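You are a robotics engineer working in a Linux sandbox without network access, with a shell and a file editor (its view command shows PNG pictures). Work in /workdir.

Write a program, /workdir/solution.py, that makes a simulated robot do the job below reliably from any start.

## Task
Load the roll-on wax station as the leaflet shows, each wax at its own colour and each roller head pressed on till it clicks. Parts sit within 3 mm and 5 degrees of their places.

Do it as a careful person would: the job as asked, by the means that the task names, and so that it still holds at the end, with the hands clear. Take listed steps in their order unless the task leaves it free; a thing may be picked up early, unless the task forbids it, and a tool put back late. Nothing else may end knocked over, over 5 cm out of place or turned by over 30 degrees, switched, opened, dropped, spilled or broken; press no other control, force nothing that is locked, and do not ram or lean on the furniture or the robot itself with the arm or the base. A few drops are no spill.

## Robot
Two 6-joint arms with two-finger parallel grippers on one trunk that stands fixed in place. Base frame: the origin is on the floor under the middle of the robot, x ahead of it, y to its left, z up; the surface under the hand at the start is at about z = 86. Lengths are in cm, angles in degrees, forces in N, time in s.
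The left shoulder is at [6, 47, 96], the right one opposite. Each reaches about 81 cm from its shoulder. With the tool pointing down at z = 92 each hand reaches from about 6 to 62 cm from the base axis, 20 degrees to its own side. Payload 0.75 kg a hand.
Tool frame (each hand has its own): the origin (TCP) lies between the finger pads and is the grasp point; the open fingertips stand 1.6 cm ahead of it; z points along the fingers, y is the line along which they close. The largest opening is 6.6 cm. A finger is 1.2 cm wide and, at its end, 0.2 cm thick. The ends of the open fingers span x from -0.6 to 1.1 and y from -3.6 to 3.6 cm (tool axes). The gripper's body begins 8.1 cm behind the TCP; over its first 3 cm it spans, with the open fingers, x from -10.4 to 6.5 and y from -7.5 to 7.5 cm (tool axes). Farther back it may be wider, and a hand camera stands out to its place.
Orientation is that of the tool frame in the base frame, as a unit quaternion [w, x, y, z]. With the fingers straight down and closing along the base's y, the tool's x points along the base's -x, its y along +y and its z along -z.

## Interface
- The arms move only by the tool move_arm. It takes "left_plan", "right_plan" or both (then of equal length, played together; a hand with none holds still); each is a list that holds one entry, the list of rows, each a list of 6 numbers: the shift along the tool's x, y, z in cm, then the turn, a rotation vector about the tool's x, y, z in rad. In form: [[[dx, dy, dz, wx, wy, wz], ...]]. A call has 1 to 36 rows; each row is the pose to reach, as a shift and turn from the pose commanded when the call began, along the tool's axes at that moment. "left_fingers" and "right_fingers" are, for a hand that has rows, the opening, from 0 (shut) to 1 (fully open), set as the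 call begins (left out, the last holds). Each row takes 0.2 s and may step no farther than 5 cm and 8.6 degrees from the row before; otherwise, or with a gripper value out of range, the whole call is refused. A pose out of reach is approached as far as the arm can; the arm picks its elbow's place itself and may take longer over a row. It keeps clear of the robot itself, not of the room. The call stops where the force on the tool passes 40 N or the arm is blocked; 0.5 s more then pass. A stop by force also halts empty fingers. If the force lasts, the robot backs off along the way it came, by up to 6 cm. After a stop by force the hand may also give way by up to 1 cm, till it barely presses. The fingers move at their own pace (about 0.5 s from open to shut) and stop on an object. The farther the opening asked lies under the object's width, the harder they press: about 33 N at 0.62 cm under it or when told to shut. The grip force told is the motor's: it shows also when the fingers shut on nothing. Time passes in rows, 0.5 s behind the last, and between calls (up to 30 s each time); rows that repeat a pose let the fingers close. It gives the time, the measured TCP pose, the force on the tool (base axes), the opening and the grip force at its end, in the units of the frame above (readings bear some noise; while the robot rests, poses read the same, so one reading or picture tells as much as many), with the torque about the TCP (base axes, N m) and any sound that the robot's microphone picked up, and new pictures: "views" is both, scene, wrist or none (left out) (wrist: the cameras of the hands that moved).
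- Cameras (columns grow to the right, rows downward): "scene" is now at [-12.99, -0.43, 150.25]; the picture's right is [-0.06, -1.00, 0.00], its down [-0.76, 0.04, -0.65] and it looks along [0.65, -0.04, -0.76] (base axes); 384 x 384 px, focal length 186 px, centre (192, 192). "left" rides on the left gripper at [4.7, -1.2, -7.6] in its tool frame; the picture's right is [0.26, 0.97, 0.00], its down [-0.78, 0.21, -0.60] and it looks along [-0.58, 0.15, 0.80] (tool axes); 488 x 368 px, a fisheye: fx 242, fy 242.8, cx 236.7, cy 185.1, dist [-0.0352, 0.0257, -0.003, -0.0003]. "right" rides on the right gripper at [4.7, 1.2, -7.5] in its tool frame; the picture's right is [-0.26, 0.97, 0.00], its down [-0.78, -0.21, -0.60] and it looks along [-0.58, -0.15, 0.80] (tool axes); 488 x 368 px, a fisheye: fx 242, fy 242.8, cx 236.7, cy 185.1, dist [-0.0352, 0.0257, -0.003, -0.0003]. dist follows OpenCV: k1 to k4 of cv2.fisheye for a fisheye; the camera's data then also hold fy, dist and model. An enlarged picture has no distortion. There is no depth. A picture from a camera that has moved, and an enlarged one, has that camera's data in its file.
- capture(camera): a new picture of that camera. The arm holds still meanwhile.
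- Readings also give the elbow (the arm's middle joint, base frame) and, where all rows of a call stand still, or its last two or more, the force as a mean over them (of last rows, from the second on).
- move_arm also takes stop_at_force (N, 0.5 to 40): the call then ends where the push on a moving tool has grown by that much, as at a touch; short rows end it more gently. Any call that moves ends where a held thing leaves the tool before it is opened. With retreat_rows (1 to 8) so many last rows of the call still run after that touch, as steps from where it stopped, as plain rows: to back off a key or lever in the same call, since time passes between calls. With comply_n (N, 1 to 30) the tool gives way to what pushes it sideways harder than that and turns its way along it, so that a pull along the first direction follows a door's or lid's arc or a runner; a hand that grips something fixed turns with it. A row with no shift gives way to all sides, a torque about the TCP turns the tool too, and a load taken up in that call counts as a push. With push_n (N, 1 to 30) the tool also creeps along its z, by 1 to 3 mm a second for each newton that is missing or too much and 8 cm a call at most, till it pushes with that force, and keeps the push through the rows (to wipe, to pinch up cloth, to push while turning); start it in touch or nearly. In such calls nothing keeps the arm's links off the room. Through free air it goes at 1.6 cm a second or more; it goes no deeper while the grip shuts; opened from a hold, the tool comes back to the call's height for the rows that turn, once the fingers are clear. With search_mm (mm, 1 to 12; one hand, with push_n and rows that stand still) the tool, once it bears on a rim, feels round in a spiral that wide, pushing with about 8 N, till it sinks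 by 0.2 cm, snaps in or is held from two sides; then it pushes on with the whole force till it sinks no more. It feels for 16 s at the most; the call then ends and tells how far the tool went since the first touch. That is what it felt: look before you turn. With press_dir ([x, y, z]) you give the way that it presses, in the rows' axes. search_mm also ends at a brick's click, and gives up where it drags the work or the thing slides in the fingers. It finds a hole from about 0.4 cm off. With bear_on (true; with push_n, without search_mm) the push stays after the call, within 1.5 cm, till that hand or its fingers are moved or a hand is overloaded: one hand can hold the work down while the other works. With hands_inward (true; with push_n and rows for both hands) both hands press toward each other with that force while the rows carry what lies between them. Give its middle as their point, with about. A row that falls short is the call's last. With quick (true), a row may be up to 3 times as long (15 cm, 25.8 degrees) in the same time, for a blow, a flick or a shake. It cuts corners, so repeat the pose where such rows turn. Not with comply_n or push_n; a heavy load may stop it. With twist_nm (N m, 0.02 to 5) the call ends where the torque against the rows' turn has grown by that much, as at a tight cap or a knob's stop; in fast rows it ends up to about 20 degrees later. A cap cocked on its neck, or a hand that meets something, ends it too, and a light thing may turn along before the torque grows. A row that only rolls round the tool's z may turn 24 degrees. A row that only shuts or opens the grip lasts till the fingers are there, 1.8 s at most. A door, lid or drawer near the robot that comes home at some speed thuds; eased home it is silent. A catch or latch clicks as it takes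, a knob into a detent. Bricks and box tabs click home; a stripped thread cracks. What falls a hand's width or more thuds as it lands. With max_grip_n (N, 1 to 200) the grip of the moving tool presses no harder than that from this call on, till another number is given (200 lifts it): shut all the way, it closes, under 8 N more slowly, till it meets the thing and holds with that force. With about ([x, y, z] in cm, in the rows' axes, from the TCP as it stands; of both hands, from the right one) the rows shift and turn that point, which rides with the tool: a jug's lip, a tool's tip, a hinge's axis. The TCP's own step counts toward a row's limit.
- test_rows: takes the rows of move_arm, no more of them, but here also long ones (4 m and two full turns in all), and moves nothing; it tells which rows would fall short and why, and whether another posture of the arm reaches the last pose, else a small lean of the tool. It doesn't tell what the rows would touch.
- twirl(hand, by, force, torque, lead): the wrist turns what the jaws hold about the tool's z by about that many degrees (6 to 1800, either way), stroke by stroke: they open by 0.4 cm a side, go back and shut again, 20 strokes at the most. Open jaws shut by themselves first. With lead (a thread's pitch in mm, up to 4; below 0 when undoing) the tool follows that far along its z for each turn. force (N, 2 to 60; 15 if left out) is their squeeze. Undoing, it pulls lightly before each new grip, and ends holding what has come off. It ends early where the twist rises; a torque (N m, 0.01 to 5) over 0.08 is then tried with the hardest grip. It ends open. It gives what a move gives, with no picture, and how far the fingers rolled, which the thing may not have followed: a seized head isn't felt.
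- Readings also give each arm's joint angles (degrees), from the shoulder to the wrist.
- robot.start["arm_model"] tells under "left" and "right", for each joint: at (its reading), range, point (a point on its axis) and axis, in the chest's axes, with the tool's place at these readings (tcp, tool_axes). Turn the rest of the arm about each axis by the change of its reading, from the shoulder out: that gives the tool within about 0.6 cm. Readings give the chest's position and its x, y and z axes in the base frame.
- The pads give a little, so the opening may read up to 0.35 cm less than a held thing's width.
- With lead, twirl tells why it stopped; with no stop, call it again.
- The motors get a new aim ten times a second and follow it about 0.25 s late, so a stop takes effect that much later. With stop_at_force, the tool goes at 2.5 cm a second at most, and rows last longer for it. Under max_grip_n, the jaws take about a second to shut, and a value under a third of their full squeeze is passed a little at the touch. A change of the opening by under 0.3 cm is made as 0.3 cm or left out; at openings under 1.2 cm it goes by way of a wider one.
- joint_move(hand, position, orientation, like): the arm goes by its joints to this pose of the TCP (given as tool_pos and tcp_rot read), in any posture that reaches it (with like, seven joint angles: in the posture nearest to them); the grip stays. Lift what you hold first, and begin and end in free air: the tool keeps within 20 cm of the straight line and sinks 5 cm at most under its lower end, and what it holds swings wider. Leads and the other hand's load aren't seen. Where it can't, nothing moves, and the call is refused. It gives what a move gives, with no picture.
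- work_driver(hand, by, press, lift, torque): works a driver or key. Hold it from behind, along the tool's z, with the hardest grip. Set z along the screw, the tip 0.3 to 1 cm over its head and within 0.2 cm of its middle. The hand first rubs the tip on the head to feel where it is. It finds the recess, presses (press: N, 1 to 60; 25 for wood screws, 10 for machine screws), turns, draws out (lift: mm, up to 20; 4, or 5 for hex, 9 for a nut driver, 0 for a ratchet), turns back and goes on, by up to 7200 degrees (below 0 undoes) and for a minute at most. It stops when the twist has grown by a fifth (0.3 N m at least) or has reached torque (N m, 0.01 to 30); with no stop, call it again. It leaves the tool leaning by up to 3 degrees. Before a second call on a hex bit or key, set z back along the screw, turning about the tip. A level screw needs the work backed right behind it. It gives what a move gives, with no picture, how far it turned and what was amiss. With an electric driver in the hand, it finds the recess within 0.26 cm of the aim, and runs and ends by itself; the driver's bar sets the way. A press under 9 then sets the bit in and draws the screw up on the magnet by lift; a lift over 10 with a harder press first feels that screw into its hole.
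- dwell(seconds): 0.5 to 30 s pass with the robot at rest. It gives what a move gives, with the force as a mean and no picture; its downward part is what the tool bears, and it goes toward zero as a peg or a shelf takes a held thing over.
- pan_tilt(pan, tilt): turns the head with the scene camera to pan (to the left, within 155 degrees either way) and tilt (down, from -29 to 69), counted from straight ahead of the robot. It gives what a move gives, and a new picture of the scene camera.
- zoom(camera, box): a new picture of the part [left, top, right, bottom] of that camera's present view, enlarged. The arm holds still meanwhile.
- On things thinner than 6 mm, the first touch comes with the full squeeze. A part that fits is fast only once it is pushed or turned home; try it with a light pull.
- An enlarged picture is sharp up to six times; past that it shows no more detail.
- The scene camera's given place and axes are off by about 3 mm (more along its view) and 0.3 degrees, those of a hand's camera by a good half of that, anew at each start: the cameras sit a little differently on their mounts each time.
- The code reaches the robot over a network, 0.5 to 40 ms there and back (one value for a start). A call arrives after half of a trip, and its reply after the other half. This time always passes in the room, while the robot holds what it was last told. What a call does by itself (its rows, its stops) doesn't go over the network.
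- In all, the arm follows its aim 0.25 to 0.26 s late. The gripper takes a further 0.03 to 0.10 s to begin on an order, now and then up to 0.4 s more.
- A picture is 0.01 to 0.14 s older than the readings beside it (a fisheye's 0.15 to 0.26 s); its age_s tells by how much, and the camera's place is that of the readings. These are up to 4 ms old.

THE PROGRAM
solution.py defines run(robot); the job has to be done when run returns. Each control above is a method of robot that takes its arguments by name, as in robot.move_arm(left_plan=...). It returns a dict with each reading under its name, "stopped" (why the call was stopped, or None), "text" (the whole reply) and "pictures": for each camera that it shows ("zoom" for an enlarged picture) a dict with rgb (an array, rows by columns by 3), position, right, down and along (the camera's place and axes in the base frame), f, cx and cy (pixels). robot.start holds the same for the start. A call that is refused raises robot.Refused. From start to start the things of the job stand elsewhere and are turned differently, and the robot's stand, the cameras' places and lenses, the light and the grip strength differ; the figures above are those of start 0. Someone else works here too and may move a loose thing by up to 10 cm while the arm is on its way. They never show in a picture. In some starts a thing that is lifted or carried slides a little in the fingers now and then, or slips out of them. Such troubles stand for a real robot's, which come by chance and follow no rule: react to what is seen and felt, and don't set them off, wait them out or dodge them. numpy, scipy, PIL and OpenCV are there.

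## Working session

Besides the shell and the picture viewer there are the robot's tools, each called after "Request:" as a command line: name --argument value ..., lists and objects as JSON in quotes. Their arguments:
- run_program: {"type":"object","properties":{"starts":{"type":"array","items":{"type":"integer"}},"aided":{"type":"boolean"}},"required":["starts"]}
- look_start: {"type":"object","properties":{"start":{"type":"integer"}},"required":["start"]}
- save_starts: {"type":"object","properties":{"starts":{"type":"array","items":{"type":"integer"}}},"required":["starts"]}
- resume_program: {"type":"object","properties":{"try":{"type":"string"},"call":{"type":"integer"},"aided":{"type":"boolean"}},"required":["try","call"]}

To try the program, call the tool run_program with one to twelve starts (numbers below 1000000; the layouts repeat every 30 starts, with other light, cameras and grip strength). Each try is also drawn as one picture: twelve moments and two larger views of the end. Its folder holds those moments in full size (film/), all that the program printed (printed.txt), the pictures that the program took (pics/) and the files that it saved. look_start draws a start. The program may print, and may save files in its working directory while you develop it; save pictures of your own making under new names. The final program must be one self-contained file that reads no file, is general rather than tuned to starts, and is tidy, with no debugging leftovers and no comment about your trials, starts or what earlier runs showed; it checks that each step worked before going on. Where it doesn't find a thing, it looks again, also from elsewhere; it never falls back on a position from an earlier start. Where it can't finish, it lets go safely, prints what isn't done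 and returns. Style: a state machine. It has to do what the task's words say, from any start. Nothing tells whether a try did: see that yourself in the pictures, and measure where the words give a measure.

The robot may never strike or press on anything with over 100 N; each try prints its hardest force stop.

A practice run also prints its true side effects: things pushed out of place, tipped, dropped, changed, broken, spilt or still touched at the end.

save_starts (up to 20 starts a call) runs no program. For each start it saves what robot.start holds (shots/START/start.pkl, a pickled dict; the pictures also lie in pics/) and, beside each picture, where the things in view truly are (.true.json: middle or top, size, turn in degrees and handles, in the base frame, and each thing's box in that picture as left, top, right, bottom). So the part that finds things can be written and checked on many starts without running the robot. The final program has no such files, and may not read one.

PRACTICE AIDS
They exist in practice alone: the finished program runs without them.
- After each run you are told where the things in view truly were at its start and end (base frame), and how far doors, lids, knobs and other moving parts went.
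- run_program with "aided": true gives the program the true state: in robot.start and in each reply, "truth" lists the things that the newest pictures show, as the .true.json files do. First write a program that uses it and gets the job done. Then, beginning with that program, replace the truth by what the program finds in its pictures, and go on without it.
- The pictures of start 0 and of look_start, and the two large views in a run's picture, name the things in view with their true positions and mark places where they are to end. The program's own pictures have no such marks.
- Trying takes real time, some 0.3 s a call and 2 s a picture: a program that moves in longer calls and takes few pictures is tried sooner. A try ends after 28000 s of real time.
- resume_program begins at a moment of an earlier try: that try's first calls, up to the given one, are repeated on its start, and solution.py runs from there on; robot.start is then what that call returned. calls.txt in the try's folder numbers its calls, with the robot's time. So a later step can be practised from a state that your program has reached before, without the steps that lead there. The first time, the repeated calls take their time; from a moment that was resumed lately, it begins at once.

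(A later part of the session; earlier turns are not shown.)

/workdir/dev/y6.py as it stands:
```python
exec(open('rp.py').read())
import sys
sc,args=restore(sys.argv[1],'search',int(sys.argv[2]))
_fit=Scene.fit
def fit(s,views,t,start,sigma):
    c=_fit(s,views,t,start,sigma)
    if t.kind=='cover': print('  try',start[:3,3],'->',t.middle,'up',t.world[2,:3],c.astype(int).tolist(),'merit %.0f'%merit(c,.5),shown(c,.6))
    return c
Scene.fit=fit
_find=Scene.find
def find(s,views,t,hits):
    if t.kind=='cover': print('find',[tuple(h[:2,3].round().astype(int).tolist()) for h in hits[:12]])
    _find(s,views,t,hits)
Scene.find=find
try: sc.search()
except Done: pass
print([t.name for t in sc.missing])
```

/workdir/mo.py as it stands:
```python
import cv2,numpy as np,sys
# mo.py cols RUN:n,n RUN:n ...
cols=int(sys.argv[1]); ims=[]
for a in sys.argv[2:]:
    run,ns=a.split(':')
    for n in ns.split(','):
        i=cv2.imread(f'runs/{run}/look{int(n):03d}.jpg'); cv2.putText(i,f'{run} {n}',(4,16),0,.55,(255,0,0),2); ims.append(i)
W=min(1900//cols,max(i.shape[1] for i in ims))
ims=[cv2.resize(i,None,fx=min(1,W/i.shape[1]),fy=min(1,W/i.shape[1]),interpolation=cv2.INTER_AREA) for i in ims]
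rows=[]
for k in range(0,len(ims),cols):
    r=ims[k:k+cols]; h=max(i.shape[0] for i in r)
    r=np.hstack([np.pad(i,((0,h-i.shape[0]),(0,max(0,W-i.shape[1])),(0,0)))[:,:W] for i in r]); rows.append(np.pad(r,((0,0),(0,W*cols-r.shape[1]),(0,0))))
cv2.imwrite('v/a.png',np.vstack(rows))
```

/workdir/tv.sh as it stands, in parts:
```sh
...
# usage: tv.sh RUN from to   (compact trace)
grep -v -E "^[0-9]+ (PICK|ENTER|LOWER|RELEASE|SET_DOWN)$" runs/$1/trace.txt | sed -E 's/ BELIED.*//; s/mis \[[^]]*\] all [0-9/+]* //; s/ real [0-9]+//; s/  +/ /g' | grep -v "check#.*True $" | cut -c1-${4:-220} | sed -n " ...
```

Request:
run_program --starts '[33,93,125,95,123,126,129,133,134,135,136,137]'

```text
start 33: the program ran to its end; ended at 986 s after 700 calls; force stops 0; side effects: none; picture: runs/024_start33/film.png
truly, at the start (base frame, cm): wax heater dock middle [37.3, 30.7, 87.7], turned -96.0 degrees; cartridge heater middle [43.8, 9.3, 91.3], turned -87.0 degrees; honey wax refill middle [38.5, -8.5, 92.0], turned -90.0 degrees; dust cover middle [34.2, -22.1, 87.7], turned -73.0 degrees; cartridge heater middle [44.4, -0.5, 91.3], turned -87.0 degrees; rose wax refill middle [37.0, 4.5, 92.0], turned -5.0 degrees; dust cover middle [39.5, -20.4, 87.7], turned -87.0 degrees; cartridge heater middle [44.9, -10.3, 91.3], turned -87.0 degrees; azulene wax refill middle [37.9, -0.8, 92.0], turned -87.0 degrees; dust cover middle [45.7, -20.0, 87.7], turned -87.0 degrees; yellow roller head middle [30.9, -3.3, 87.5], turned 102.0 degrees; pink roller head middle [33.1, -13.2, 87.5], turned -143.0 degrees; blue roller head middle [31.2, 8.6, 87.8], turned -87.0 degrees; waxing parts tray middle [38.7, -5.7, 86.4], turned -87.0 degrees; practice pad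 middle [59.5, 10.0, 87.1], turned -90.0 degrees; open clay mask tub middle [58.0, 32.0, 87.5], turned -90.0 degrees
truly, at the end (base frame, cm): wax heater dock middle [37.3, 30.7, 87.7], turned -96.0 degrees; cartridge heater middle [37.4, 22.6, 92.3], turned -96.0 degrees; honey wax refill middle [39.2, 38.5, 94.6], turned 83.0 degrees; dust cover middle [39.2, 38.5, 101.1], turned 83.0 degrees; cartridge heater middle [38.2, 30.5, 92.3], turned -96.0 degrees; rose wax refill middle [38.2, 30.5, 94.6], turned -96.0 degrees; dust cover middle [38.2, 30.5, 101.1], turned -96.0 degrees; cartridge heater middle [39.2, 38.5, 92.3], turned 84.0 degrees; azulene wax refill middle [37.5, 22.5, 94.6], turned -96.0 degrees; dust cover middle [37.5, 22.6, 101.2], turned -95.0 degrees; yellow roller head middle [39.2, 38.5, 100.8], turned -97.0 degrees; pink roller head middle [38.2, 30.5, 100.8], turned 84.0 degrees; blue roller head middle [37.5, 22.5, 100.8], turned -96.0 degrees; wax station leaflet middle [37.5, 68.8, 99.3], turned -87.0 degrees
truly, parts that move: palettes drawer slides from 0 (shut) to 308 (open) mm: 0 at the start, 0 to 0 on the way, 0 at the end; sachets drawer slides from 0 (shut) to 308 (open) mm: 0 at the start, 0 to 0 on the way, 0 at the end; bench scale tare button slides from 0 (shut) to 2 (open) mm: -0 at the start, -0 to -0 on the way, -0 at the end; lash cases drawer slides from 0 (shut) to 308 (open) mm: 0 at the start, 0 to 0 on the way, 0 at the end
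The wax station is loaded.
real 2532 s, moves 19, troubles 0

start 93: the program ran to its end; ended at 1047 s after 736 calls; force stops 0; side effects: none; picture: runs/024_start93/film.png
truly, at the start (base frame, cm): wax heater dock middle [37.3, 30.7, 87.7], turned -96.0 degrees; cartridge heater middle [43.8, 9.3, 91.3], turned -87.0 degrees; honey wax refill middle [38.5, -8.5, 92.0], turned -90.0 degrees; dust cover middle [34.2, -22.1, 87.7], turned -73.0 degrees; cartridge heater middle [44.4, -0.5, 91.3], turned -87.0 degrees; rose wax refill middle [37.0, 4.5, 92.0], turned -5.0 degrees; dust cover middle [39.5, -20.4, 87.7], turned -87.0 degrees; cartridge heater middle [44.9, -10.3, 91.3], turned -87.0 degrees; azulene wax refill middle [37.9, -0.8, 92.0], turned -87.0 degrees; dust cover middle [45.7, -20.0, 87.7], turned -87.0 degrees; yellow roller head middle [30.9, -3.3, 87.5], turned 102.0 degrees; pink roller head middle [33.1, -13.2, 87.5], turned -143.0 degrees; blue roller head middle [31.2, 8.6, 87.8], turned -87.0 degrees; waxing parts tray middle [38.7, -5.7, 86.4], turned -87.0 degrees; practice pad middle [59.5, -11.0, 87.1], turned -90.0 degrees; practice pad middle [59.5, 10.0, 87.1], turned -90.0 degrees
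truly, at the end (base frame, cm): wax heater dock middle [37.3, 30.7, 87.7], turned -96.0 degrees; cartridge heater middle [37.4, 22.6, 92.3], turned -97.0 degrees; honey wax refill middle [39.1, 38.5, 94.6], turned 83.0 degrees; dust cover middle [39.1, 38.5, 101.1], turned 83.0 degrees; cartridge heater middle [38.3, 30.5, 92.3], turned -96.0 degrees; rose wax refill middle [38.2, 30.5, 94.6], turned -96.0 degrees; dust cover middle [38.2, 30.5, 101.2], turned -95.0 degrees; cartridge heater middle [39.1, 38.5, 92.3], turned 84.0 degrees; azulene wax refill middle [37.4, 22.5, 94.6], turned -97.0 degrees; dust cover middle [37.4, 22.5, 101.2], turned -96.0 degrees; yellow roller head middle [39.1, 38.5, 100.8], turned 82.0 degrees; pink roller head middle [38.2, 30.5, 100.8], turned 85.0 degrees; blue roller head middle [37.4, 22.5, 100.8], turned -96.0 degrees; wax station leaflet middle [37.5, 68.8, 99.3], turned -87.0 degrees
truly, parts that move: palettes drawer slides from 0 (shut) to 308 (open) mm: 0 at the start, 0 to 0 on the way, 0 at the end; sachets drawer slides from 0 (shut) to 308 (open) mm: 0 at the start, 0 to 0 on the way, 0 at the end; bench scale tare button slides from 0 (shut) to 2 (open) mm: -0 at the start, -0 to -0 on the way, -0 at the end; lash cases drawer slides from 0 (shut) to 308 (open) mm: 0 at the start, 0 to 0 on the way, 0 at the end
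The wax station is loaded.
real 2613 s, moves 20, troubles 0

start 125: the program ran to its end; ended at 1148 s after 813 calls; force stops 0; side effects: none; picture: runs/024_start125/film.png
truly, at the start (base frame, cm): wax heater dock middle [32.9, 20.7, 87.7], turned -108.0 degrees; cartridge heater middle [38.8, -5.1, 91.3], turned -91.0 degrees; honey wax refill middle [31.8, -24.6, 92.0], turned -91.0 degrees; dust cover middle [25.9, -34.2, 87.7], turned -91.0 degrees; cartridge heater middle [38.5, -14.9, 91.3], turned -91.0 degrees; rose wax refill middle [32.6, -3.2, 92.0], turned 76.0 degrees; dust cover middle [32.1, -34.4, 87.7], turned -91.0 degrees; cartridge heater middle [38.3, -24.7, 91.3], turned -91.0 degrees; azulene wax refill middle [32.0, -14.8, 92.0], turned -91.0 degrees; dust cover middle [38.3, -34.5, 87.7], turned -91.0 degrees; yellow roller head middle [26.3, -17.4, 87.5], turned 54.0 degrees; pink roller head middle [25.7, -24.4, 87.8], turned -91.0 degrees; blue roller head middle [26.7, -1.6, 87.5], turned 165.0 degrees; wax station leaflet middle [34.6, 59.8, 99.3], turned -95.0 degrees; waxing parts tray middle [32.4, -19.7, 86.4], turned -91.0 degrees; practice pad middle [54.5, -21.0, 87.1], turned -90.0 degrees
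truly, at the end (base frame, cm): wax heater dock middle [32.9, 20.7, 87.7], turned -108.0 degrees; cartridge heater middle [31.3, 12.8, 92.3], turned -108.0 degrees; honey wax refill middle [36.2, 27.9, 94.6], turned 72.0 degrees; dust cover middle [31.3, 12.8, 101.1], turned -110.0 degrees; cartridge heater middle [33.8, 20.3, 92.3], turned -108.0 degrees; rose wax refill middle [33.8, 20.3, 94.6], turned 72.0 degrees; dust cover middle [33.8, 20.3, 101.2], turned -107.0 degrees; cartridge heater middle [36.3, 28.0, 92.3], turned 72.0 degrees; azulene wax refill middle [31.3, 12.7, 94.6], turned -110.0 degrees; dust cover middle [36.2, 27.9, 101.1], turned 70.0 degrees; yellow roller head middle [36.2, 27.9, 100.8], turned -109.0 degrees; pink roller head middle [33.8, 20.3, 100.8], turned -107.0 degrees; blue roller head middle [31.3, 12.7, 100.8], turned 70.0 degrees; wax station leaflet middle [34.6, 59.8, 99.3], turned -95.0 degrees; waxing parts tray middle [32.5, -19.6, 86.4], turned -91.0 degrees; facial sponge middle [52.0, -40.0, 87.2]
truly, parts that move: palettes drawer slides from 0 (shut) to 308 (open) mm: 0 at the start, 0 to 0 on the way, 0 at the end; sachets drawer slides from 0 (shut) to 308 (open) mm: 0 at the start, 0 to 0 on the way, 0 at the end; bench scale tare button slides from 0 (shut) to 2 (open) mm: -0 at the start, -0 to -0 on the way, -0 at the end; ampoules drawer slides from 0 (shut) to 308 (open) mm: 0 at the start, 0 to 0 on the way, 0 at the end
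The wax station is loaded.
real 2789 s, moves 22, troubles 0

start 95: the program ran to its end; ended at 1166 s after 803 calls; force stops 0; side effects: none; picture: runs/024_start95/film.png
truly, at the start (base frame, cm): wax heater dock middle [32.9, 20.7, 87.7], turned -108.0 degrees; cartridge heater middle [38.8, -5.1, 91.3], turned -91.0 degrees; honey wax refill middle [31.8, -24.6, 92.0], turned -91.0 degrees; dust cover middle [25.9, -34.2, 87.7], turned -91.0 degrees; cartridge heater middle [38.5, -14.9, 91.3], turned -91.0 degrees; rose wax refill middle [32.6, -3.2, 92.0], turned 76.0 degrees; dust cover middle [32.1, -34.4, 87.7], turned -91.0 degrees; cartridge heater middle [38.3, -24.7, 91.3], turned -91.0 degrees; azulene wax refill middle [32.0, -14.8, 92.0], turned -91.0 degrees; dust cover middle [38.3, -34.5, 87.7], turned -91.0 degrees; yellow roller head middle [26.3, -17.4, 87.5], turned 54.0 degrees; pink roller head middle [25.7, -24.4, 87.8], turned -91.0 degrees; blue roller head middle [26.7, -1.6, 87.5], turned 165.0 degrees; wax station leaflet middle [34.6, 59.8, 99.3], turned -95.0 degrees; waxing parts tray middle [32.4, -19.7, 86.4], turned -91.0 degrees; mask bowl middle [55.0, 54.0, 89.1], turned 90.0 degrees
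truly, at the end (base frame, cm): wax heater dock middle [32.9, 20.7, 87.7], turned -108.0 degrees; cartridge heater middle [31.3, 12.8, 92.3], turned -109.0 degrees; honey wax refill middle [36.3, 27.9, 94.6], turned 71.0 degrees; dust cover middle [31.3, 12.7, 101.1], turned -109.0 degrees; cartridge heater middle [33.8, 20.4, 92.3], turned -107.0 degrees; rose wax refill middle [33.8, 20.4, 94.6], turned 73.0 degrees; dust cover middle [33.7, 20.4, 101.1], turned -107.0 degrees; cartridge heater middle [36.3, 28.0, 92.3], turned 71.0 degrees; azulene wax refill middle [31.3, 12.8, 94.6], turned -109.0 degrees; dust cover middle [36.3, 28.0, 101.1], turned 70.0 degrees; yellow roller head middle [36.3, 27.9, 100.8], turned -110.0 degrees; pink roller head middle [33.8, 20.4, 100.8], turned -107.0 degrees; blue roller head middle [31.3, 12.8, 100.8], turned 71.0 degrees; wax station leaflet middle [34.6, 59.8, 99.3], turned -95.0 degrees; waxing parts tray middle [32.4, -19.7, 86.4], turned -91.0 degrees; facial sponge middle [52.0, -40.0, 87.2]
truly, parts that move: palettes drawer slides from 0 (shut) to 308 (open) mm: 0 at the start, 0 to 0 on the way, 0 at the end; sachets drawer slides from 0 (shut) to 308 (open) mm: 0 at the start, 0 to 0 on the way, 0 at the end; bench scale tare button slides from 0 (shut) to 2 (open) mm: -0 at the start, -0 to -0 on the way, -0 at the end; ampoules drawer slides from 0 (shut) to 308 (open) mm: 0 at the start, 0 to 0 on the way, 0 at the end
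PICK: something has been moved
The wax station is loaded.
real 2812 s, moves 23, troubles 1

start 123: the program ran to its end; ended at 815 s after 344 calls; force stops 0; side effects: none; picture: runs/024_start123/film.png
truly, at the start (base frame, cm): wax heater dock middle [37.3, 30.7, 87.7], turned -96.0 degrees; cartridge heater middle [43.8, 9.3, 91.3], turned -87.0 degrees; honey wax refill middle [38.5, -8.5, 92.0], turned -90.0 degrees; dust cover middle [34.2, -22.1, 87.7], turned -73.0 degrees; cartridge heater middle [44.4, -0.5, 91.3], turned -87.0 degrees; rose wax refill middle [37.0, 4.5, 92.0], turned -5.0 degrees; dust cover middle [39.5, -20.4, 87.7], turned -87.0 degrees; cartridge heater middle [44.9, -10.3, 91.3], turned -87.0 degrees; azulene wax refill middle [37.9, -0.8, 92.0], turned -87.0 degrees; dust cover middle [45.7, -20.0, 87.7], turned -87.0 degrees; yellow roller head middle [30.9, -3.3, 87.5], turned 102.0 degrees; pink roller head middle [33.1, -13.2, 87.5], turned -143.0 degrees; blue roller head middle [31.2, 8.6, 87.8], turned -87.0 degrees; waxing parts tray middle [38.7, -5.7, 86.4], turned -87.0 degrees; practice pad middle [59.5, 10.0, 87.1], turned -90.0 degrees; practice pad middle [59.5, -11.0, 87.1], turned -90.0 degrees
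truly, at the end (base frame, cm): wax heater dock middle [37.3, 30.7, 87.7], turned -96.0 degrees; cartridge heater middle [37.4, 22.6, 92.3], turned -96.0 degrees; honey wax refill middle [39.2, 38.5, 94.6], turned 83.0 degrees; dust cover middle [34.2, -22.1, 87.7], turned -73.0 degrees; cartridge heater middle [38.3, 30.5, 92.3], turned -96.0 degrees; rose wax refill middle [38.3, 30.5, 94.6], turned -96.0 degrees; dust cover middle [39.5, -20.4, 87.7], turned -87.0 degrees; cartridge heater middle [39.1, 38.5, 92.3], turned 83.0 degrees; azulene wax refill middle [37.5, 22.5, 94.6], turned -96.0 degrees; dust cover middle [45.7, -20.0, 87.7], turned -87.0 degrees; yellow roller head middle [30.9, -3.3, 87.5], turned 102.0 degrees; pink roller head middle [33.1, -13.2, 87.5], turned -143.0 degrees; blue roller head middle [31.2, 8.6, 87.8], turned -87.0 degrees; wax station leaflet middle [37.5, 68.8, 99.3], turned -87.0 degrees
truly, parts that move: palettes drawer slides from 0 (shut) to 308 (open) mm: 0 at the start, 0 to 0 on the way, 0 at the end; sachets drawer slides from 0 (shut) to 308 (open) mm: 0 at the start, 0 to 0 on the way, 0 at the end; bench scale tare button slides from 0 (shut) to 2 (open) mm: -0 at the start, -0 to -0 on the way, -0 at the end
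ENTER: the left arm stopped: stopped in row 6 (left hand): the held thing left the tool; the commanded pose is now the measured one
Not done: honey refill, honey head, honey cover, rose head, rose cover, azulene head, azulene cover
real 2587 s, moves 7, troubles 1

start 126: the program ran to its end; ended at 1163 s after 792 calls; force stops 0; side effects: none; picture: runs/024_start126/film.png
truly, at the start (base frame, cm): wax heater dock middle [41.8, 34.5, 87.7], turned -75.0 degrees; cartridge heater middle [45.9, 8.9, 91.3], turned -93.0 degrees; honey wax refill middle [38.7, -13.2, 92.0], turned -57.0 degrees; dust cover middle [32.0, -19.7, 87.7], turned -93.0 degrees; cartridge heater middle [45.3, -0.9, 91.3], turned -93.0 degrees; rose wax refill middle [39.3, 7.9, 92.0], turned 177.0 degrees; dust cover middle [38.2, -20.1, 87.7], turned -93.0 degrees; cartridge heater middle [44.7, -10.6, 91.3], turned -93.0 degrees; azulene wax refill middle [38.6, -2.1, 92.0], turned -55.0 degrees; dust cover middle [43.8, -21.9, 87.7], turned -90.0 degrees; yellow roller head middle [31.3, -2.7, 87.6], turned -61.0 degrees; pink roller head middle [32.5, -12.8, 87.5], turned 64.0 degrees; blue roller head middle [33.3, 9.6, 87.8], turned -93.0 degrees; waxing parts tray middle [39.0, -5.4, 86.4], turned -93.0 degrees; practice pad middle [59.5, 15.0, 87.1], turned -90.0 degrees; practice pad middle [59.5, -6.0, 87.1], turned -90.0 degrees
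truly, at the end (base frame, cm): wax heater dock middle [41.8, 34.5, 87.7], turned -75.0 degrees; cartridge heater middle [44.9, 27.0, 92.3], turned -75.0 degrees; honey wax refill middle [40.6, 42.5, 94.6], turned 105.0 degrees; dust cover middle [44.9, 26.9, 101.1], turned -74.0 degrees; cartridge heater middle [42.8, 34.7, 92.3], turned 105.0 degrees; rose wax refill middle [42.8, 34.8, 94.6], turned 105.0 degrees; dust cover middle [42.8, 34.7, 101.2], turned -74.0 degrees; cartridge heater middle [40.7, 42.5, 92.3], turned 105.0 degrees; azulene wax refill middle [44.9, 27.0, 94.6], turned -75.0 degrees; dust cover middle [40.6, 42.6, 101.2], turned 105.0 degrees; yellow roller head middle [40.7, 42.5, 100.8], turned -75.0 degrees; pink roller head middle [42.8, 34.8, 100.8], turned 105.0 degrees; blue roller head middle [44.9, 27.0, 100.8], turned -74.0 degrees
truly, parts that move: palettes drawer slides from 0 (shut) to 308 (open) mm: 0 at the start, 0 to 0 on the way, 0 at the end; bench scale tare button slides from 0 (shut) to 2 (open) mm: -0 at the start, -0 to -0 on the way, -0 at the end; sachets drawer slides from 0 (shut) to 308 (open) mm: 0 at the start, 0 to 0 on the way, 0 at the end; ampoules drawer slides from 0 (shut) to 308 (open) mm: 0 at the start, 0 to 0 on the way, 0 at the end
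ENTER: the left arm stopped: stopped in row 8 (left hand): the held thing left the tool; the commanded pose is now the measured one
The wax station is loaded.
real 2812 s, moves 22, troubles 1

start 129: the program ran to its end; ended at 1130 s after 802 calls; force stops 0; side effects: none; picture: runs/024_start129/film.png
truly, at the start (base frame, cm): wax heater dock middle [35.8, 24.7, 87.7], turned -99.0 degrees; cartridge heater middle [40.2, 0.3, 91.3], turned -89.0 degrees; honey wax refill middle [34.0, -19.4, 92.0], turned -89.0 degrees; dust cover middle [28.5, -29.3, 87.7], turned -89.0 degrees; cartridge heater middle [38.7, -9.4, 91.3], turned -76.0 degrees; rose wax refill middle [35.0, 0.8, 92.0], turned -117.0 degrees; dust cover middle [34.8, -31.2, 87.7], turned 146.0 degrees; cartridge heater middle [40.5, -19.3, 91.3], turned -89.0 degrees; azulene wax refill middle [33.9, -9.7, 92.0], turned -89.0 degrees; dust cover middle [40.9, -29.1, 87.7], turned -89.0 degrees; yellow roller head middle [28.8, -12.2, 87.5], turned -36.0 degrees; pink roller head middle [28.4, -18.7, 87.5], turned 100.0 degrees; blue roller head middle [27.6, 0.0, 87.8], turned -89.0 degrees; waxing parts tray middle [34.4, -14.5, 86.4], turned -89.0 degrees; practice pad middle [54.5, 5.0, 87.1], turned -90.0 degrees; practice pad middle [54.5, -16.0, 87.1], turned -90.0 degrees
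truly, at the end (base frame, cm): wax heater dock middle [35.8, 24.7, 87.7], turned -99.0 degrees; cartridge heater middle [35.4, 16.6, 92.3], turned -100.0 degrees; honey wax refill middle [38.2, 32.4, 94.6], turned 81.0 degrees; dust cover middle [36.8, 24.4, 101.1], turned 82.0 degrees; cartridge heater middle [36.8, 24.5, 92.3], turned -99.0 degrees; rose wax refill middle [36.8, 24.5, 94.6], turned -99.0 degrees; dust cover middle [38.2, 32.4, 101.1], turned 79.0 degrees; cartridge heater middle [38.1, 32.5, 92.3], turned 81.0 degrees; azulene wax refill middle [35.4, 16.6, 94.6], turned -100.0 degrees; dust cover middle [35.4, 16.6, 101.1], turned -99.0 degrees; yellow roller head middle [38.2, 32.4, 100.8], turned -100.0 degrees; pink roller head middle [36.8, 24.5, 100.8], turned 81.0 degrees; blue roller head middle [35.4, 16.6, 100.8], turned -99.0 degrees; wax station leaflet middle [32.6, 66.3, 99.3], turned -90.0 degrees; waxing parts tray middle [34.4, -14.5, 86.4], turned -89.0 degrees; facial sponge middle [52.0, -35.0, 87.2]
truly, parts that move: palettes drawer slides from 0 (shut) to 308 (open) mm: 0 at the start, 0 to 0 on the way, 0 at the end; bench scale tare button slides from 0 (shut) to 2 (open) mm: -0 at the start, -0 to -0 on the way, -0 at the end; sachets drawer slides from 0 (shut) to 308 (open) mm: 0 at the start, 0 to 0 on the way, 0 at the end; lash cases drawer slides from 0 (shut) to 308 (open) mm: 0 at the start, 0 to 0 on the way, 0 at the end; ampoules drawer slides from 0 (shut) to 308 (open) mm: 0 at the start, 0 to 0 on the way, 0 at the end
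The wax station is loaded.
real 2731 s, moves 22, troubles 0

start 133: the program ran to its end; ended at 996 s after 721 calls; force stops 0; side effects: none; picture: runs/024_start133/film.png
truly, at the start (base frame, cm): wax heater dock middle [43.5, 28.2, 87.7], turned -93.0 degrees; cartridge heater middle [43.6, 7.6, 91.3], turned -87.0 degrees; honey wax refill middle [38.0, -13.7, 92.0], turned -102.0 degrees; dust cover middle [31.2, -23.5, 87.7], turned -85.0 degrees; cartridge heater middle [42.0, -1.1, 91.3], turned -10.0 degrees; rose wax refill middle [37.1, 7.3, 92.0], turned -87.0 degrees; dust cover middle [39.0, -22.1, 87.7], turned -87.0 degrees; cartridge heater middle [44.9, -9.1, 91.3], turned 51.0 degrees; azulene wax refill middle [32.0, 2.4, 92.0], turned 105.0 degrees; dust cover middle [45.2, -21.8, 87.7], turned -87.0 degrees; yellow roller head middle [33.6, -6.1, 87.5], turned 77.0 degrees; pink roller head middle [31.9, -12.6, 87.8], turned -87.0 degrees; blue roller head middle [30.0, 9.8, 87.5], turned -85.0 degrees; waxing parts tray middle [38.3, -7.4, 86.4], turned -87.0 degrees; practice pad middle [59.5, 10.0, 87.1], turned -90.0 degrees; practice pad middle [59.5, -11.0, 87.1], turned -90.0 degrees
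truly, at the end (base frame, cm): wax heater dock middle [43.5, 28.2, 87.7], turned -93.0 degrees; cartridge heater middle [44.1, 20.2, 92.3], turned -93.0 degrees; honey wax refill middle [44.8, 36.1, 94.6], turned 87.0 degrees; dust cover middle [44.9, 36.1, 101.1], turned 86.0 degrees; cartridge heater middle [44.5, 28.2, 92.3], turned -93.0 degrees; rose wax refill middle [44.5, 28.2, 94.6], turned -93.0 degrees; dust cover middle [44.4, 28.2, 101.1], turned -92.0 degrees; cartridge heater middle [44.9, 36.1, 92.3], turned -93.0 degrees; azulene wax refill middle [44.1, 20.2, 94.6], turned 88.0 degrees; dust cover middle [44.2, 20.1, 101.1], turned -92.0 degrees; yellow roller head middle [44.8, 36.1, 100.8], turned -94.0 degrees; pink roller head middle [44.5, 28.2, 100.8], turned -93.0 degrees; blue roller head middle [44.1, 20.2, 100.8], turned 88.0 degrees; wax station leaflet middle [37.6, 70.5, 99.3], turned -88.0 degrees
truly, parts that move: palettes drawer slides from 0 (shut) to 308 (open) mm: 0 at the start, 0 to 0 on the way, 0 at the end; bench scale tare button slides from 0 (shut) to 2 (open) mm: -0 at the start, -0 to -0 on the way, -0 at the end; sachets drawer slides from 0 (shut) to 308 (open) mm: 0 at the start, 0 to 0 on the way, 0 at the end; ampoules drawer slides from 0 (shut) to 308 (open) mm: 0 at the start, 0 to 0 on the way, 0 at the end
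The wax station is loaded.
real 2553 s, moves 19, troubles 0

start 134: the program ran to its end; ended at 998 s after 706 calls; force stops 0; side effects: none; picture: runs/024_start134/film.png
truly, at the start (base frame, cm): wax heater dock middle [35.1, 35.1, 87.7], turned 108.0 degrees; cartridge heater middle [39.4, 11.0, 91.3], turned 43.0 degrees; honey wax refill middle [32.4, -10.4, 92.0], turned -106.0 degrees; dust cover middle [25.9, -18.2, 87.7], turned -3.0 degrees; cartridge heater middle [38.7, 2.1, 91.3], turned -91.0 degrees; rose wax refill middle [32.4, 12.0, 92.0], turned -91.0 degrees; dust cover middle [32.4, -17.4, 87.7], turned -91.0 degrees; cartridge heater middle [38.6, -7.7, 91.3], turned -91.0 degrees; azulene wax refill middle [32.6, 3.4, 92.0], turned 6.0 degrees; dust cover middle [38.5, -15.1, 87.7], turned 148.0 degrees; yellow roller head middle [26.1, 2.3, 87.8], turned -91.0 degrees; pink roller head middle [31.2, -2.5, 87.5], turned 70.0 degrees; blue roller head middle [26.7, 13.9, 87.5], turned 46.0 degrees; waxing parts tray middle [32.6, -2.7, 86.4], turned -91.0 degrees; practice pad middle [54.5, 15.0, 87.1], turned -90.0 degrees; open clay mask tub middle [53.0, 37.0, 87.5], turned -90.0 degrees
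truly, at the end (base frame, cm): wax heater dock middle [35.1, 35.0, 87.7], turned 108.0 degrees; cartridge heater middle [36.6, 27.1, 92.3], turned 108.0 degrees; honey wax refill middle [36.6, 27.1, 94.6], turned -72.0 degrees; dust cover middle [31.6, 42.3, 101.1], turned -71.0 degrees; cartridge heater middle [34.1, 34.7, 92.3], turned 108.0 degrees; rose wax refill middle [34.1, 34.6, 94.6], turned -72.0 degrees; dust cover middle [34.1, 34.6, 101.1], turned -71.0 degrees; cartridge heater middle [31.6, 42.4, 92.3], turned 108.0 degrees; azulene wax refill middle [31.6, 42.3, 94.6], turned 108.0 degrees; dust cover middle [36.6, 27.0, 101.1], turned -71.0 degrees; yellow roller head middle [36.6, 27.1, 100.8], turned -71.0 degrees; pink roller head middle [34.1, 34.6, 100.8], turned 109.0 degrees; blue roller head middle [31.6, 42.3, 100.8], turned 108.0 degrees; open clay mask tub middle [53.0, 37.0, 87.5], turned -90.0 degrees; wax station leaflet middle [35.1, 73.2, 99.3], turned -88.0 degrees; facial sponge middle [52.0, -25.0, 87.2]
truly, parts that move: palettes drawer slides from 0 (shut) to 308 (open) mm: 0 at the start, 0 to 0 on the way, 0 at the end; bench scale tare button slides from 0 (shut) to 2 (open) mm: -0 at the start, -0 to -0 on the way, -0 at the end; sachets drawer slides from 0 (shut) to 308 (open) mm: 0 at the start, 0 to 0 on the way, 0 at the end; lash cases drawer slides from 0 (shut) to 308 (open) mm: 0 at the start, 0 to 0 on the way, 0 at the end; ampoules drawer slides from 0 (shut) to 308 (open) mm: 0 at the start, 0 to 0 on the way, 0 at the end
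PICK: something has been moved
The wax station is loaded.
real 2595 s, moves 19, troubles 1

start 135: the program ran to its end; ended at 1108 s after 784 calls; force stops 0; side effects: none; picture: runs/024_start135/film.png
truly, at the start (base frame, cm): wax heater dock middle [38.5, 26.4, 87.7], turned -92.0 degrees; cartridge heater middle [42.8, -0.8, 91.3], turned 83.0 degrees; honey wax refill middle [33.1, -18.0, 92.0], turned -94.0 degrees; dust cover middle [26.7, -27.3, 87.7], turned -94.0 degrees; cartridge heater middle [39.8, -11.0, 91.3], turned 178.0 degrees; rose wax refill middle [34.6, 1.6, 92.0], turned -94.0 degrees; dust cover middle [32.9, -27.8, 87.7], turned -94.0 degrees; cartridge heater middle [38.9, -20.4, 91.3], turned 71.0 degrees; azulene wax refill middle [33.9, -8.2, 92.0], turned -94.0 degrees; dust cover middle [39.1, -28.2, 87.7], turned -94.0 degrees; yellow roller head middle [27.8, -7.7, 87.8], turned -94.0 degrees; pink roller head middle [28.5, -14.0, 87.5], turned -128.0 degrees; blue roller head middle [27.9, -2.5, 87.5], turned -18.0 degrees; waxing parts tray middle [34.0, -13.1, 86.4], turned -94.0 degrees; practice pad middle [54.5, -16.0, 87.1], turned -90.0 degrees; practice pad middle [54.5, 5.0, 87.1], turned -90.0 degrees
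truly, at the end (base frame, cm): wax heater dock middle [38.5, 26.4, 87.7], turned -92.0 degrees; cartridge heater middle [39.3, 18.3, 92.3], turned 88.0 degrees; honey wax refill middle [39.9, 34.4, 94.6], turned 87.0 degrees; dust cover middle [39.3, 18.2, 101.1], turned -92.0 degrees; cartridge heater middle [39.5, 26.4, 92.3], turned -92.0 degrees; rose wax refill middle [39.4, 26.4, 94.6], turned -92.0 degrees; dust cover middle [39.5, 26.4, 101.1], turned -91.0 degrees; cartridge heater middle [39.8, 34.4, 92.3], turned 87.0 degrees; azulene wax refill middle [39.3, 18.3, 94.6], turned -92.0 degrees; dust cover middle [39.8, 34.4, 101.1], turned 87.0 degrees; yellow roller head middle [39.9, 34.4, 100.8], turned 87.0 degrees; pink roller head middle [39.4, 26.4, 100.8], turned 89.0 degrees; blue roller head middle [39.3, 18.3, 100.8], turned 88.0 degrees; wax station leaflet middle [32.8, 66.4, 99.3], turned -88.0 degrees; facial sponge middle [52.0, -35.0, 87.2]; waxing parts tray middle [34.0, -13.1, 86.4], turned -94.0 degrees
truly, parts that move: palettes drawer slides from 0 (shut) to 308 (open) mm: 0 at the start, 0 to 0 on the way, 0 at the end; bench scale tare button slides from 0 (shut) to 2 (open) mm: -0 at the start, -0 to -0 on the way, -0 at the end; sachets drawer slides from 0 (shut) to 308 (open) mm: 0 at the start, 0 to 0 on the way, 0 at the end; ampoules drawer slides from 0 (shut) to 308 (open) mm: 0 at the start, 0 to 0 on the way, 0 at the end
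The wax station is loaded.
real 2741 s, moves 20, troubles 0

start 136: the program ran to its end; ended at 801 s after 579 calls; force stops 0; side effects: none; picture: runs/024_start136/film.png
truly, at the start (base frame, cm): wax heater dock middle [33.2, 35.1, 87.7], turned -89.0 degrees; cartridge heater middle [41.1, 11.6, 91.3], turned -92.0 degrees; honey wax refill middle [32.7, -8.4, 92.0], turned 116.0 degrees; dust cover middle [28.0, -17.4, 87.7], turned -92.0 degrees; cartridge heater middle [40.8, 1.8, 91.3], turned -92.0 degrees; rose wax refill middle [34.6, 11.8, 92.0], turned -92.0 degrees; dust cover middle [34.2, -17.6, 87.7], turned -92.0 degrees; cartridge heater middle [41.6, -6.5, 91.3], turned -72.0 degrees; azulene wax refill middle [35.1, 6.0, 92.0], turned -8.0 degrees; dust cover middle [40.4, -21.2, 87.7], turned 13.0 degrees; yellow roller head middle [28.2, 2.2, 87.8], turned -92.0 degrees; pink roller head middle [27.9, -7.6, 87.8], turned -92.0 degrees; blue roller head middle [28.5, 12.0, 87.8], turned -92.0 degrees; waxing parts tray middle [34.6, -2.9, 86.4], turned -92.0 degrees; practice pad middle [54.5, -6.0, 87.1], turned -90.0 degrees; facial sponge middle [52.0, -25.0, 87.2]
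truly, at the end (base frame, cm): wax heater dock middle [33.2, 35.1, 87.7], turned -89.0 degrees; cartridge heater middle [34.3, 27.1, 92.3], turned -89.0 degrees; honey wax refill middle [34.1, 43.2, 94.6], turned -90.0 degrees; dust cover middle [34.3, 27.0, 101.1], turned 92.0 degrees; cartridge heater middle [34.2, 35.1, 92.3], turned -89.0 degrees; rose wax refill middle [34.1, 35.0, 94.6], turned -90.0 degrees; dust cover middle [34.1, 35.0, 101.2], turned -90.0 degrees; cartridge heater middle [34.1, 43.2, 92.3], turned 90.0 degrees; azulene wax refill middle [34.3, 27.0, 94.6], turned -89.0 degrees; dust cover middle [34.1, 43.2, 101.1], turned -90.0 degrees; yellow roller head middle [34.1, 43.2, 100.8], turned 89.0 degrees; pink roller head middle [34.1, 35.0, 100.8], turned -90.0 degrees; blue roller head middle [34.3, 27.0, 100.8], turned -88.0 degrees; open clay mask tub middle [53.0, 37.0, 87.5], turned -90.0 degrees; facial sponge middle [52.0, -25.0, 87.2]; facial sponge middle [55.0, -34.0, 87.2]
truly, parts that move: palettes drawer slides from 0 (shut) to 308 (open) mm: 0 at the start, 0 to 0 on the way, 0 at the end; bench scale tare button slides from 0 (shut) to 2 (open) mm: -0 at the start, -0 to -0 on the way, -0 at the end; sachets drawer slides from 0 (shut) to 308 (open) mm: 0 at the start, 0 to 0 on the way, 0 at the end
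The wax station is loaded.
real 2228 s, moves 15, troubles 0

start 137: the program ran to its end; ended at 1181 s after 852 calls; force stops 0; side effects: none; picture: runs/024_start137/film.png
truly, at the start (base frame, cm): wax heater dock middle [39.1, 17.0, 87.7], turned 83.0 degrees; cartridge heater middle [41.1, -4.3, 91.3], turned -89.0 degrees; honey wax refill middle [35.0, -24.0, 92.0], turned -89.0 degrees; dust cover middle [29.4, -33.9, 87.7], turned -89.0 degrees; cartridge heater middle [41.3, -14.1, 91.3], turned -89.0 degrees; rose wax refill middle [27.4, -13.1, 92.0], turned -88.0 degrees; dust cover middle [35.6, -33.8, 87.7], turned -89.0 degrees; cartridge heater middle [41.5, -23.9, 91.3], turned -89.0 degrees; azulene wax refill middle [35.0, -10.7, 92.0], turned 137.0 degrees; dust cover middle [41.8, -33.7, 87.7], turned -89.0 degrees; yellow roller head middle [34.3, -17.2, 87.5], turned 15.0 degrees; pink roller head middle [28.9, -24.1, 87.8], turned -89.0 degrees; blue roller head middle [30.8, -3.7, 87.5], turned -89.0 degrees; waxing parts tray middle [35.4, -19.1, 86.4], turned -89.0 degrees; practice pad middle [54.5, -21.0, 87.1], turned -90.0 degrees; facial sponge middle [52.0, -40.0, 87.2]
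truly, at the end (base frame, cm): wax heater dock middle [39.1, 17.0, 87.7], turned 83.0 degrees; cartridge heater middle [37.2, 9.2, 92.3], turned -96.0 degrees; honey wax refill middle [37.1, 9.2, 94.6], turned -96.0 degrees; dust cover middle [39.0, 24.9, 101.2], turned 84.0 degrees; cartridge heater middle [38.1, 17.0, 92.3], turned -97.0 degrees; rose wax refill middle [38.1, 17.0, 94.6], turned -97.0 degrees; dust cover middle [38.1, 16.9, 101.1], turned -97.0 degrees; cartridge heater middle [39.0, 25.0, 92.3], turned 83.0 degrees; azulene wax refill middle [39.0, 25.0, 94.6], turned -97.0 degrees; dust cover middle [37.1, 9.2, 101.1], turned -97.0 degrees; yellow roller head middle [37.1, 9.2, 100.8], turned 84.0 degrees; pink roller head middle [38.1, 17.0, 100.8], turned -97.0 degrees; blue roller head middle [39.0, 25.0, 100.8], turned -97.0 degrees; wax station leaflet middle [35.0, 56.0, 99.3], turned -99.0 degrees; waxing parts tray middle [35.4, -19.0, 86.4], turned -89.0 degrees; facial sponge middle [52.0, -40.0, 87.2]
truly, parts that move: palettes drawer slides from 0 (shut) to 308 (open) mm: 0 at the start, 0 to 0 on the way, 0 at the end; bench scale tare button slides from 0 (shut) to 2 (open) mm: -0 at the start, -0 to -0 on the way, -0 at the end; sachets drawer slides from 0 (shut) to 308 (open) mm: 0 at the start, 0 to 0 on the way, 0 at the end; lash cases drawer slides from 0 (shut) to 308 (open) mm: 0 at the start, 0 to 0 on the way, 0 at the end; ampoules drawer slides from 0 (shut) to 308 (open) mm: 0 at the start, 0 to 0 on the way, 0 at the end
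The wax station is loaded.
real 2798 s, moves 22, troubles 0
```

```bash
cd /workdir; python3 dev/hs.py 024; cat runs/024_start123/trace.txt | sed -E 's/mis \[[^]]*\] all [0-9/+]* //; s/ real [0-9]+//; s/  +/ /g' | cut -c1-250 | awk '/MOVE honey refill.*final/{p=1} p{print}' | head -40; grep -h -A12 "left the tool')\|left the tool;.*')" runs/024_start126/trace.txt | grep "FOUND\|LOST"
```

```text
33 heads; attempts [ 0 33]
home [-0.87 -0.87 -0.86 -0.82 -0.79 -0.7  -0.67]
stall [-0.36 -0.35 -0.32 -0.22 -0.1  -0.08 -0.07]
stall-home [0.46 0.47 0.53 0.6  0.69 0.74 0.75]
F [22.1  22.36 22.8  25.6  32.78 33.73 34.5 ]
378 MOVE honey refill [39.22 -8.76 91.99] left final [39.69 38.58 89.13] tilt 40 w 2.2 cost 6.6 call 244
378 PICK
386 check#46 True arefi:0/2
386 look#47 l | refill [.06 .06 .08][-.4 -.1 1.6] 123/151+190/192 | tool [.15 -.21 .08][-.2 .2 .2] 53/91+50/50
394 ENTER
412 check#48 True hrefi:6/138 arefi:55/103
412 look#49 l | dock [-.01 .06 .04][-.2 .1 -.2] 25/25+217/253 | heater [-.03 -.01 .05][.5 -.2 -.1] 18/22+129/144 | tool [-.01 -.07 0][-.2 -0 .2] 41/83+0/0 | hold [.09 -0 1][1.7 .3 .2] 100/152+162/163
416 REPLY 264 stopped in row 6 (left hand): the held thing left the tool; the commanded pose is now the measured one {}
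416 TROUBLE Trouble('the left arm stopped: stopped in row 6 (left hand): the held thing left the tool; the commanded pose is now the measured one')
416 RECOVER
417 LOST honey refill [39.75 38.51 103.71]
426 check#50 True arefi:58/103
426 SEARCH
427 find#51 ('refill', 'heater') missing ['honey refill']
440 down#52 right [-.6 -.2 .1 1.2 -.4 -1] 1138/1523
452 down#53 left [2.1 .9 -.9 -2.2 -.2 -1.2] 770/937
452 find#54 ('heater', 'refill', 'head', 'cover') missing ['honey refill']
483 down#55 right [-.8 -.4 .4 1.5 -.6 -1.2] 1016/1461
495 down#56 left [1.8 1.1 -1.4 -2.5 .2 -1.6] 358/431
495 find#57 ('heater', 'refill', 'head', 'cover') missing ['honey refill']
495 SEARCH
536 find#58 ('refill', 'heater') missing ['honey refill']
576 down#59 right [-.7 -.4 .5 1.5 -.7 -1.2] 1159/1565
588 down#60 left [2.6 .5 -.3 -2.4 -.7 -.6] 654/831
588 find#61 ('heater', 'refill', 'head', 'cover') missing ['honey refill']
627 down#62 right [-.6 .1 -.6 1.3 0 -1] 716/934
639 down#63 left [1.7 .9 -1.2 -2.2 .1 -1.7] 587/829
639 find#64 ('heater', 'refill', 'head', 'cover') missing ['honey refill']
639 SEARCH
679 find#65 ('refill', 'heater') missing ['honey refill']
718 down#66 right [-.8 -.3 .2 1.5 -.5 -1.2] 1128/1540
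730 down#67 left [2.6 .7 -.6 -2.3 -.5 -.5] 689/846
730 find#68 ('heater', 'refill', 'head', 'cover') missing ['honey refill']
769 down#69 right [-.6 -.1 -.2 1.2 -.3 -1] 757/968
780 down#70 left [1.7 .9 -.9 -2.3 -.2 -1.6] 531/789
780 find#71 ('heater', 'refill', 'head', 'cover') missing ['honey refill']
780 FINISH
371   LOST rose refill [39.22 8.15 100.34]
381   FOUND rose refill [47.33 7.89 89.54] up [-1 -.01 .05]
```

```bash
cd /workdir/dev; sed -i "s/t.kind=='cover'/t.kind==sys.argv[3]/g" y6.py; OMP_NUM_THREADS=1 python3 y6.py 024_start123 51 refill 2>&1 | cut -c1-200 | grep -v "try \[[0-9. -]* 8[67]" | head -20; cd ..; python3 mo.py 1 024_start123:49,51,53
```

```text
find [(25, 56), (26, 57), (26, 57), (30, 52), (36, 48), (36, 48), (30, 50), (30, 52), (26, 47), (33, 39), (31, 59), (26, 46)]
  try [39.76 38.61 89.11] -> [39.84 38.61 94.7] up [.01 -0 1] [[61, 63], [62, 63]] merit 60 True
  try [39.72 38.63 97.33] -> [39.83 38.52 102.89] up [-.01 -.01 1] [[49, 174], [47, 174]] merit -35 False
find [(25, 51), (25, 54), (25, 53), (25, 47), (25, 54), (25, 49), (25, 50), (25, 45), (25, 48), (24, 45), (27, 60), (26, 59)]
  try [24.83 49.43 88.5] -> [26.06 55.43 88.5] up [-1 0 0] [[0, 0], [22, 113], [0, 0], [0, 90]] merit -20 False
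  try [26.71 60.45 88.5] -> [26.06 55.83 88.51] up [-1 0 0] [[0, 0], [21, 119], [0, 0], [0, 80]] merit -20 False
  try [39.76 38.61 89.11] -> [39.86 38.62 94.67] up [.01 -.01 1] [[61, 63], [62, 63], [48, 61], [59, 69]] merit 102 True
  try [39.72 38.63 97.33] -> [39.75 38.48 102.93] up [-.02 -.01 1] [[53, 179], [52, 180], [40, 178], [36, 190]] merit -73 False
find [(41, 49), (41, 48), (38, 58), (25, 51), (25, 53), (34, 30), (25, 54), (34, 34), (37, 59), (37, 59), (25, 31), (35, 44)]
  try [40.95 48.77 88.5] -> [35.27 48.48 88.46] up [-1 0 0] [[17, 101], [27, 189], [10, 137], [26, 191], [0, 11], [9, 80]] merit -71 False
  try [37.86 57.92 88.5] -> [35.42 52.85 88.49] up [-1 -0 -0] [[4, 21], [16, 190], [24, 202], [21, 200], [0, 0], [8, 94]] merit -71 False
  try [33.69 29.67 91.9] -> [33.81 35.83 90.78] up [-1 -.06 .02] [[16, 158], [21, 158], [23, 144], [8, 180], [0, 6], [0, 0]] merit -65 False
  try [33.53 34.35 91.9] -> [34.9 39.87 90.62] up [-.98 .19 -.05] [[19, 154], [24, 154], [13, 143], [21, 171], [0, 0], [0, 0]] merit -62 False
  try [39.76 38.61 89.11] -> [39.83 38.61 94.71] up [.01 -0 1] [[62, 63], [62, 63], [47, 61], [61, 70], [50, 63], [81, 89]] merit 158 True
  try [39.72 38.63 97.33] -> [39.71 38.56 102.95] up [0 -0 1] [[55, 187], [53, 187], [42, 183], [39, 191], [27, 184], [68, 206]] merit -114 False
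['honey refill']
```

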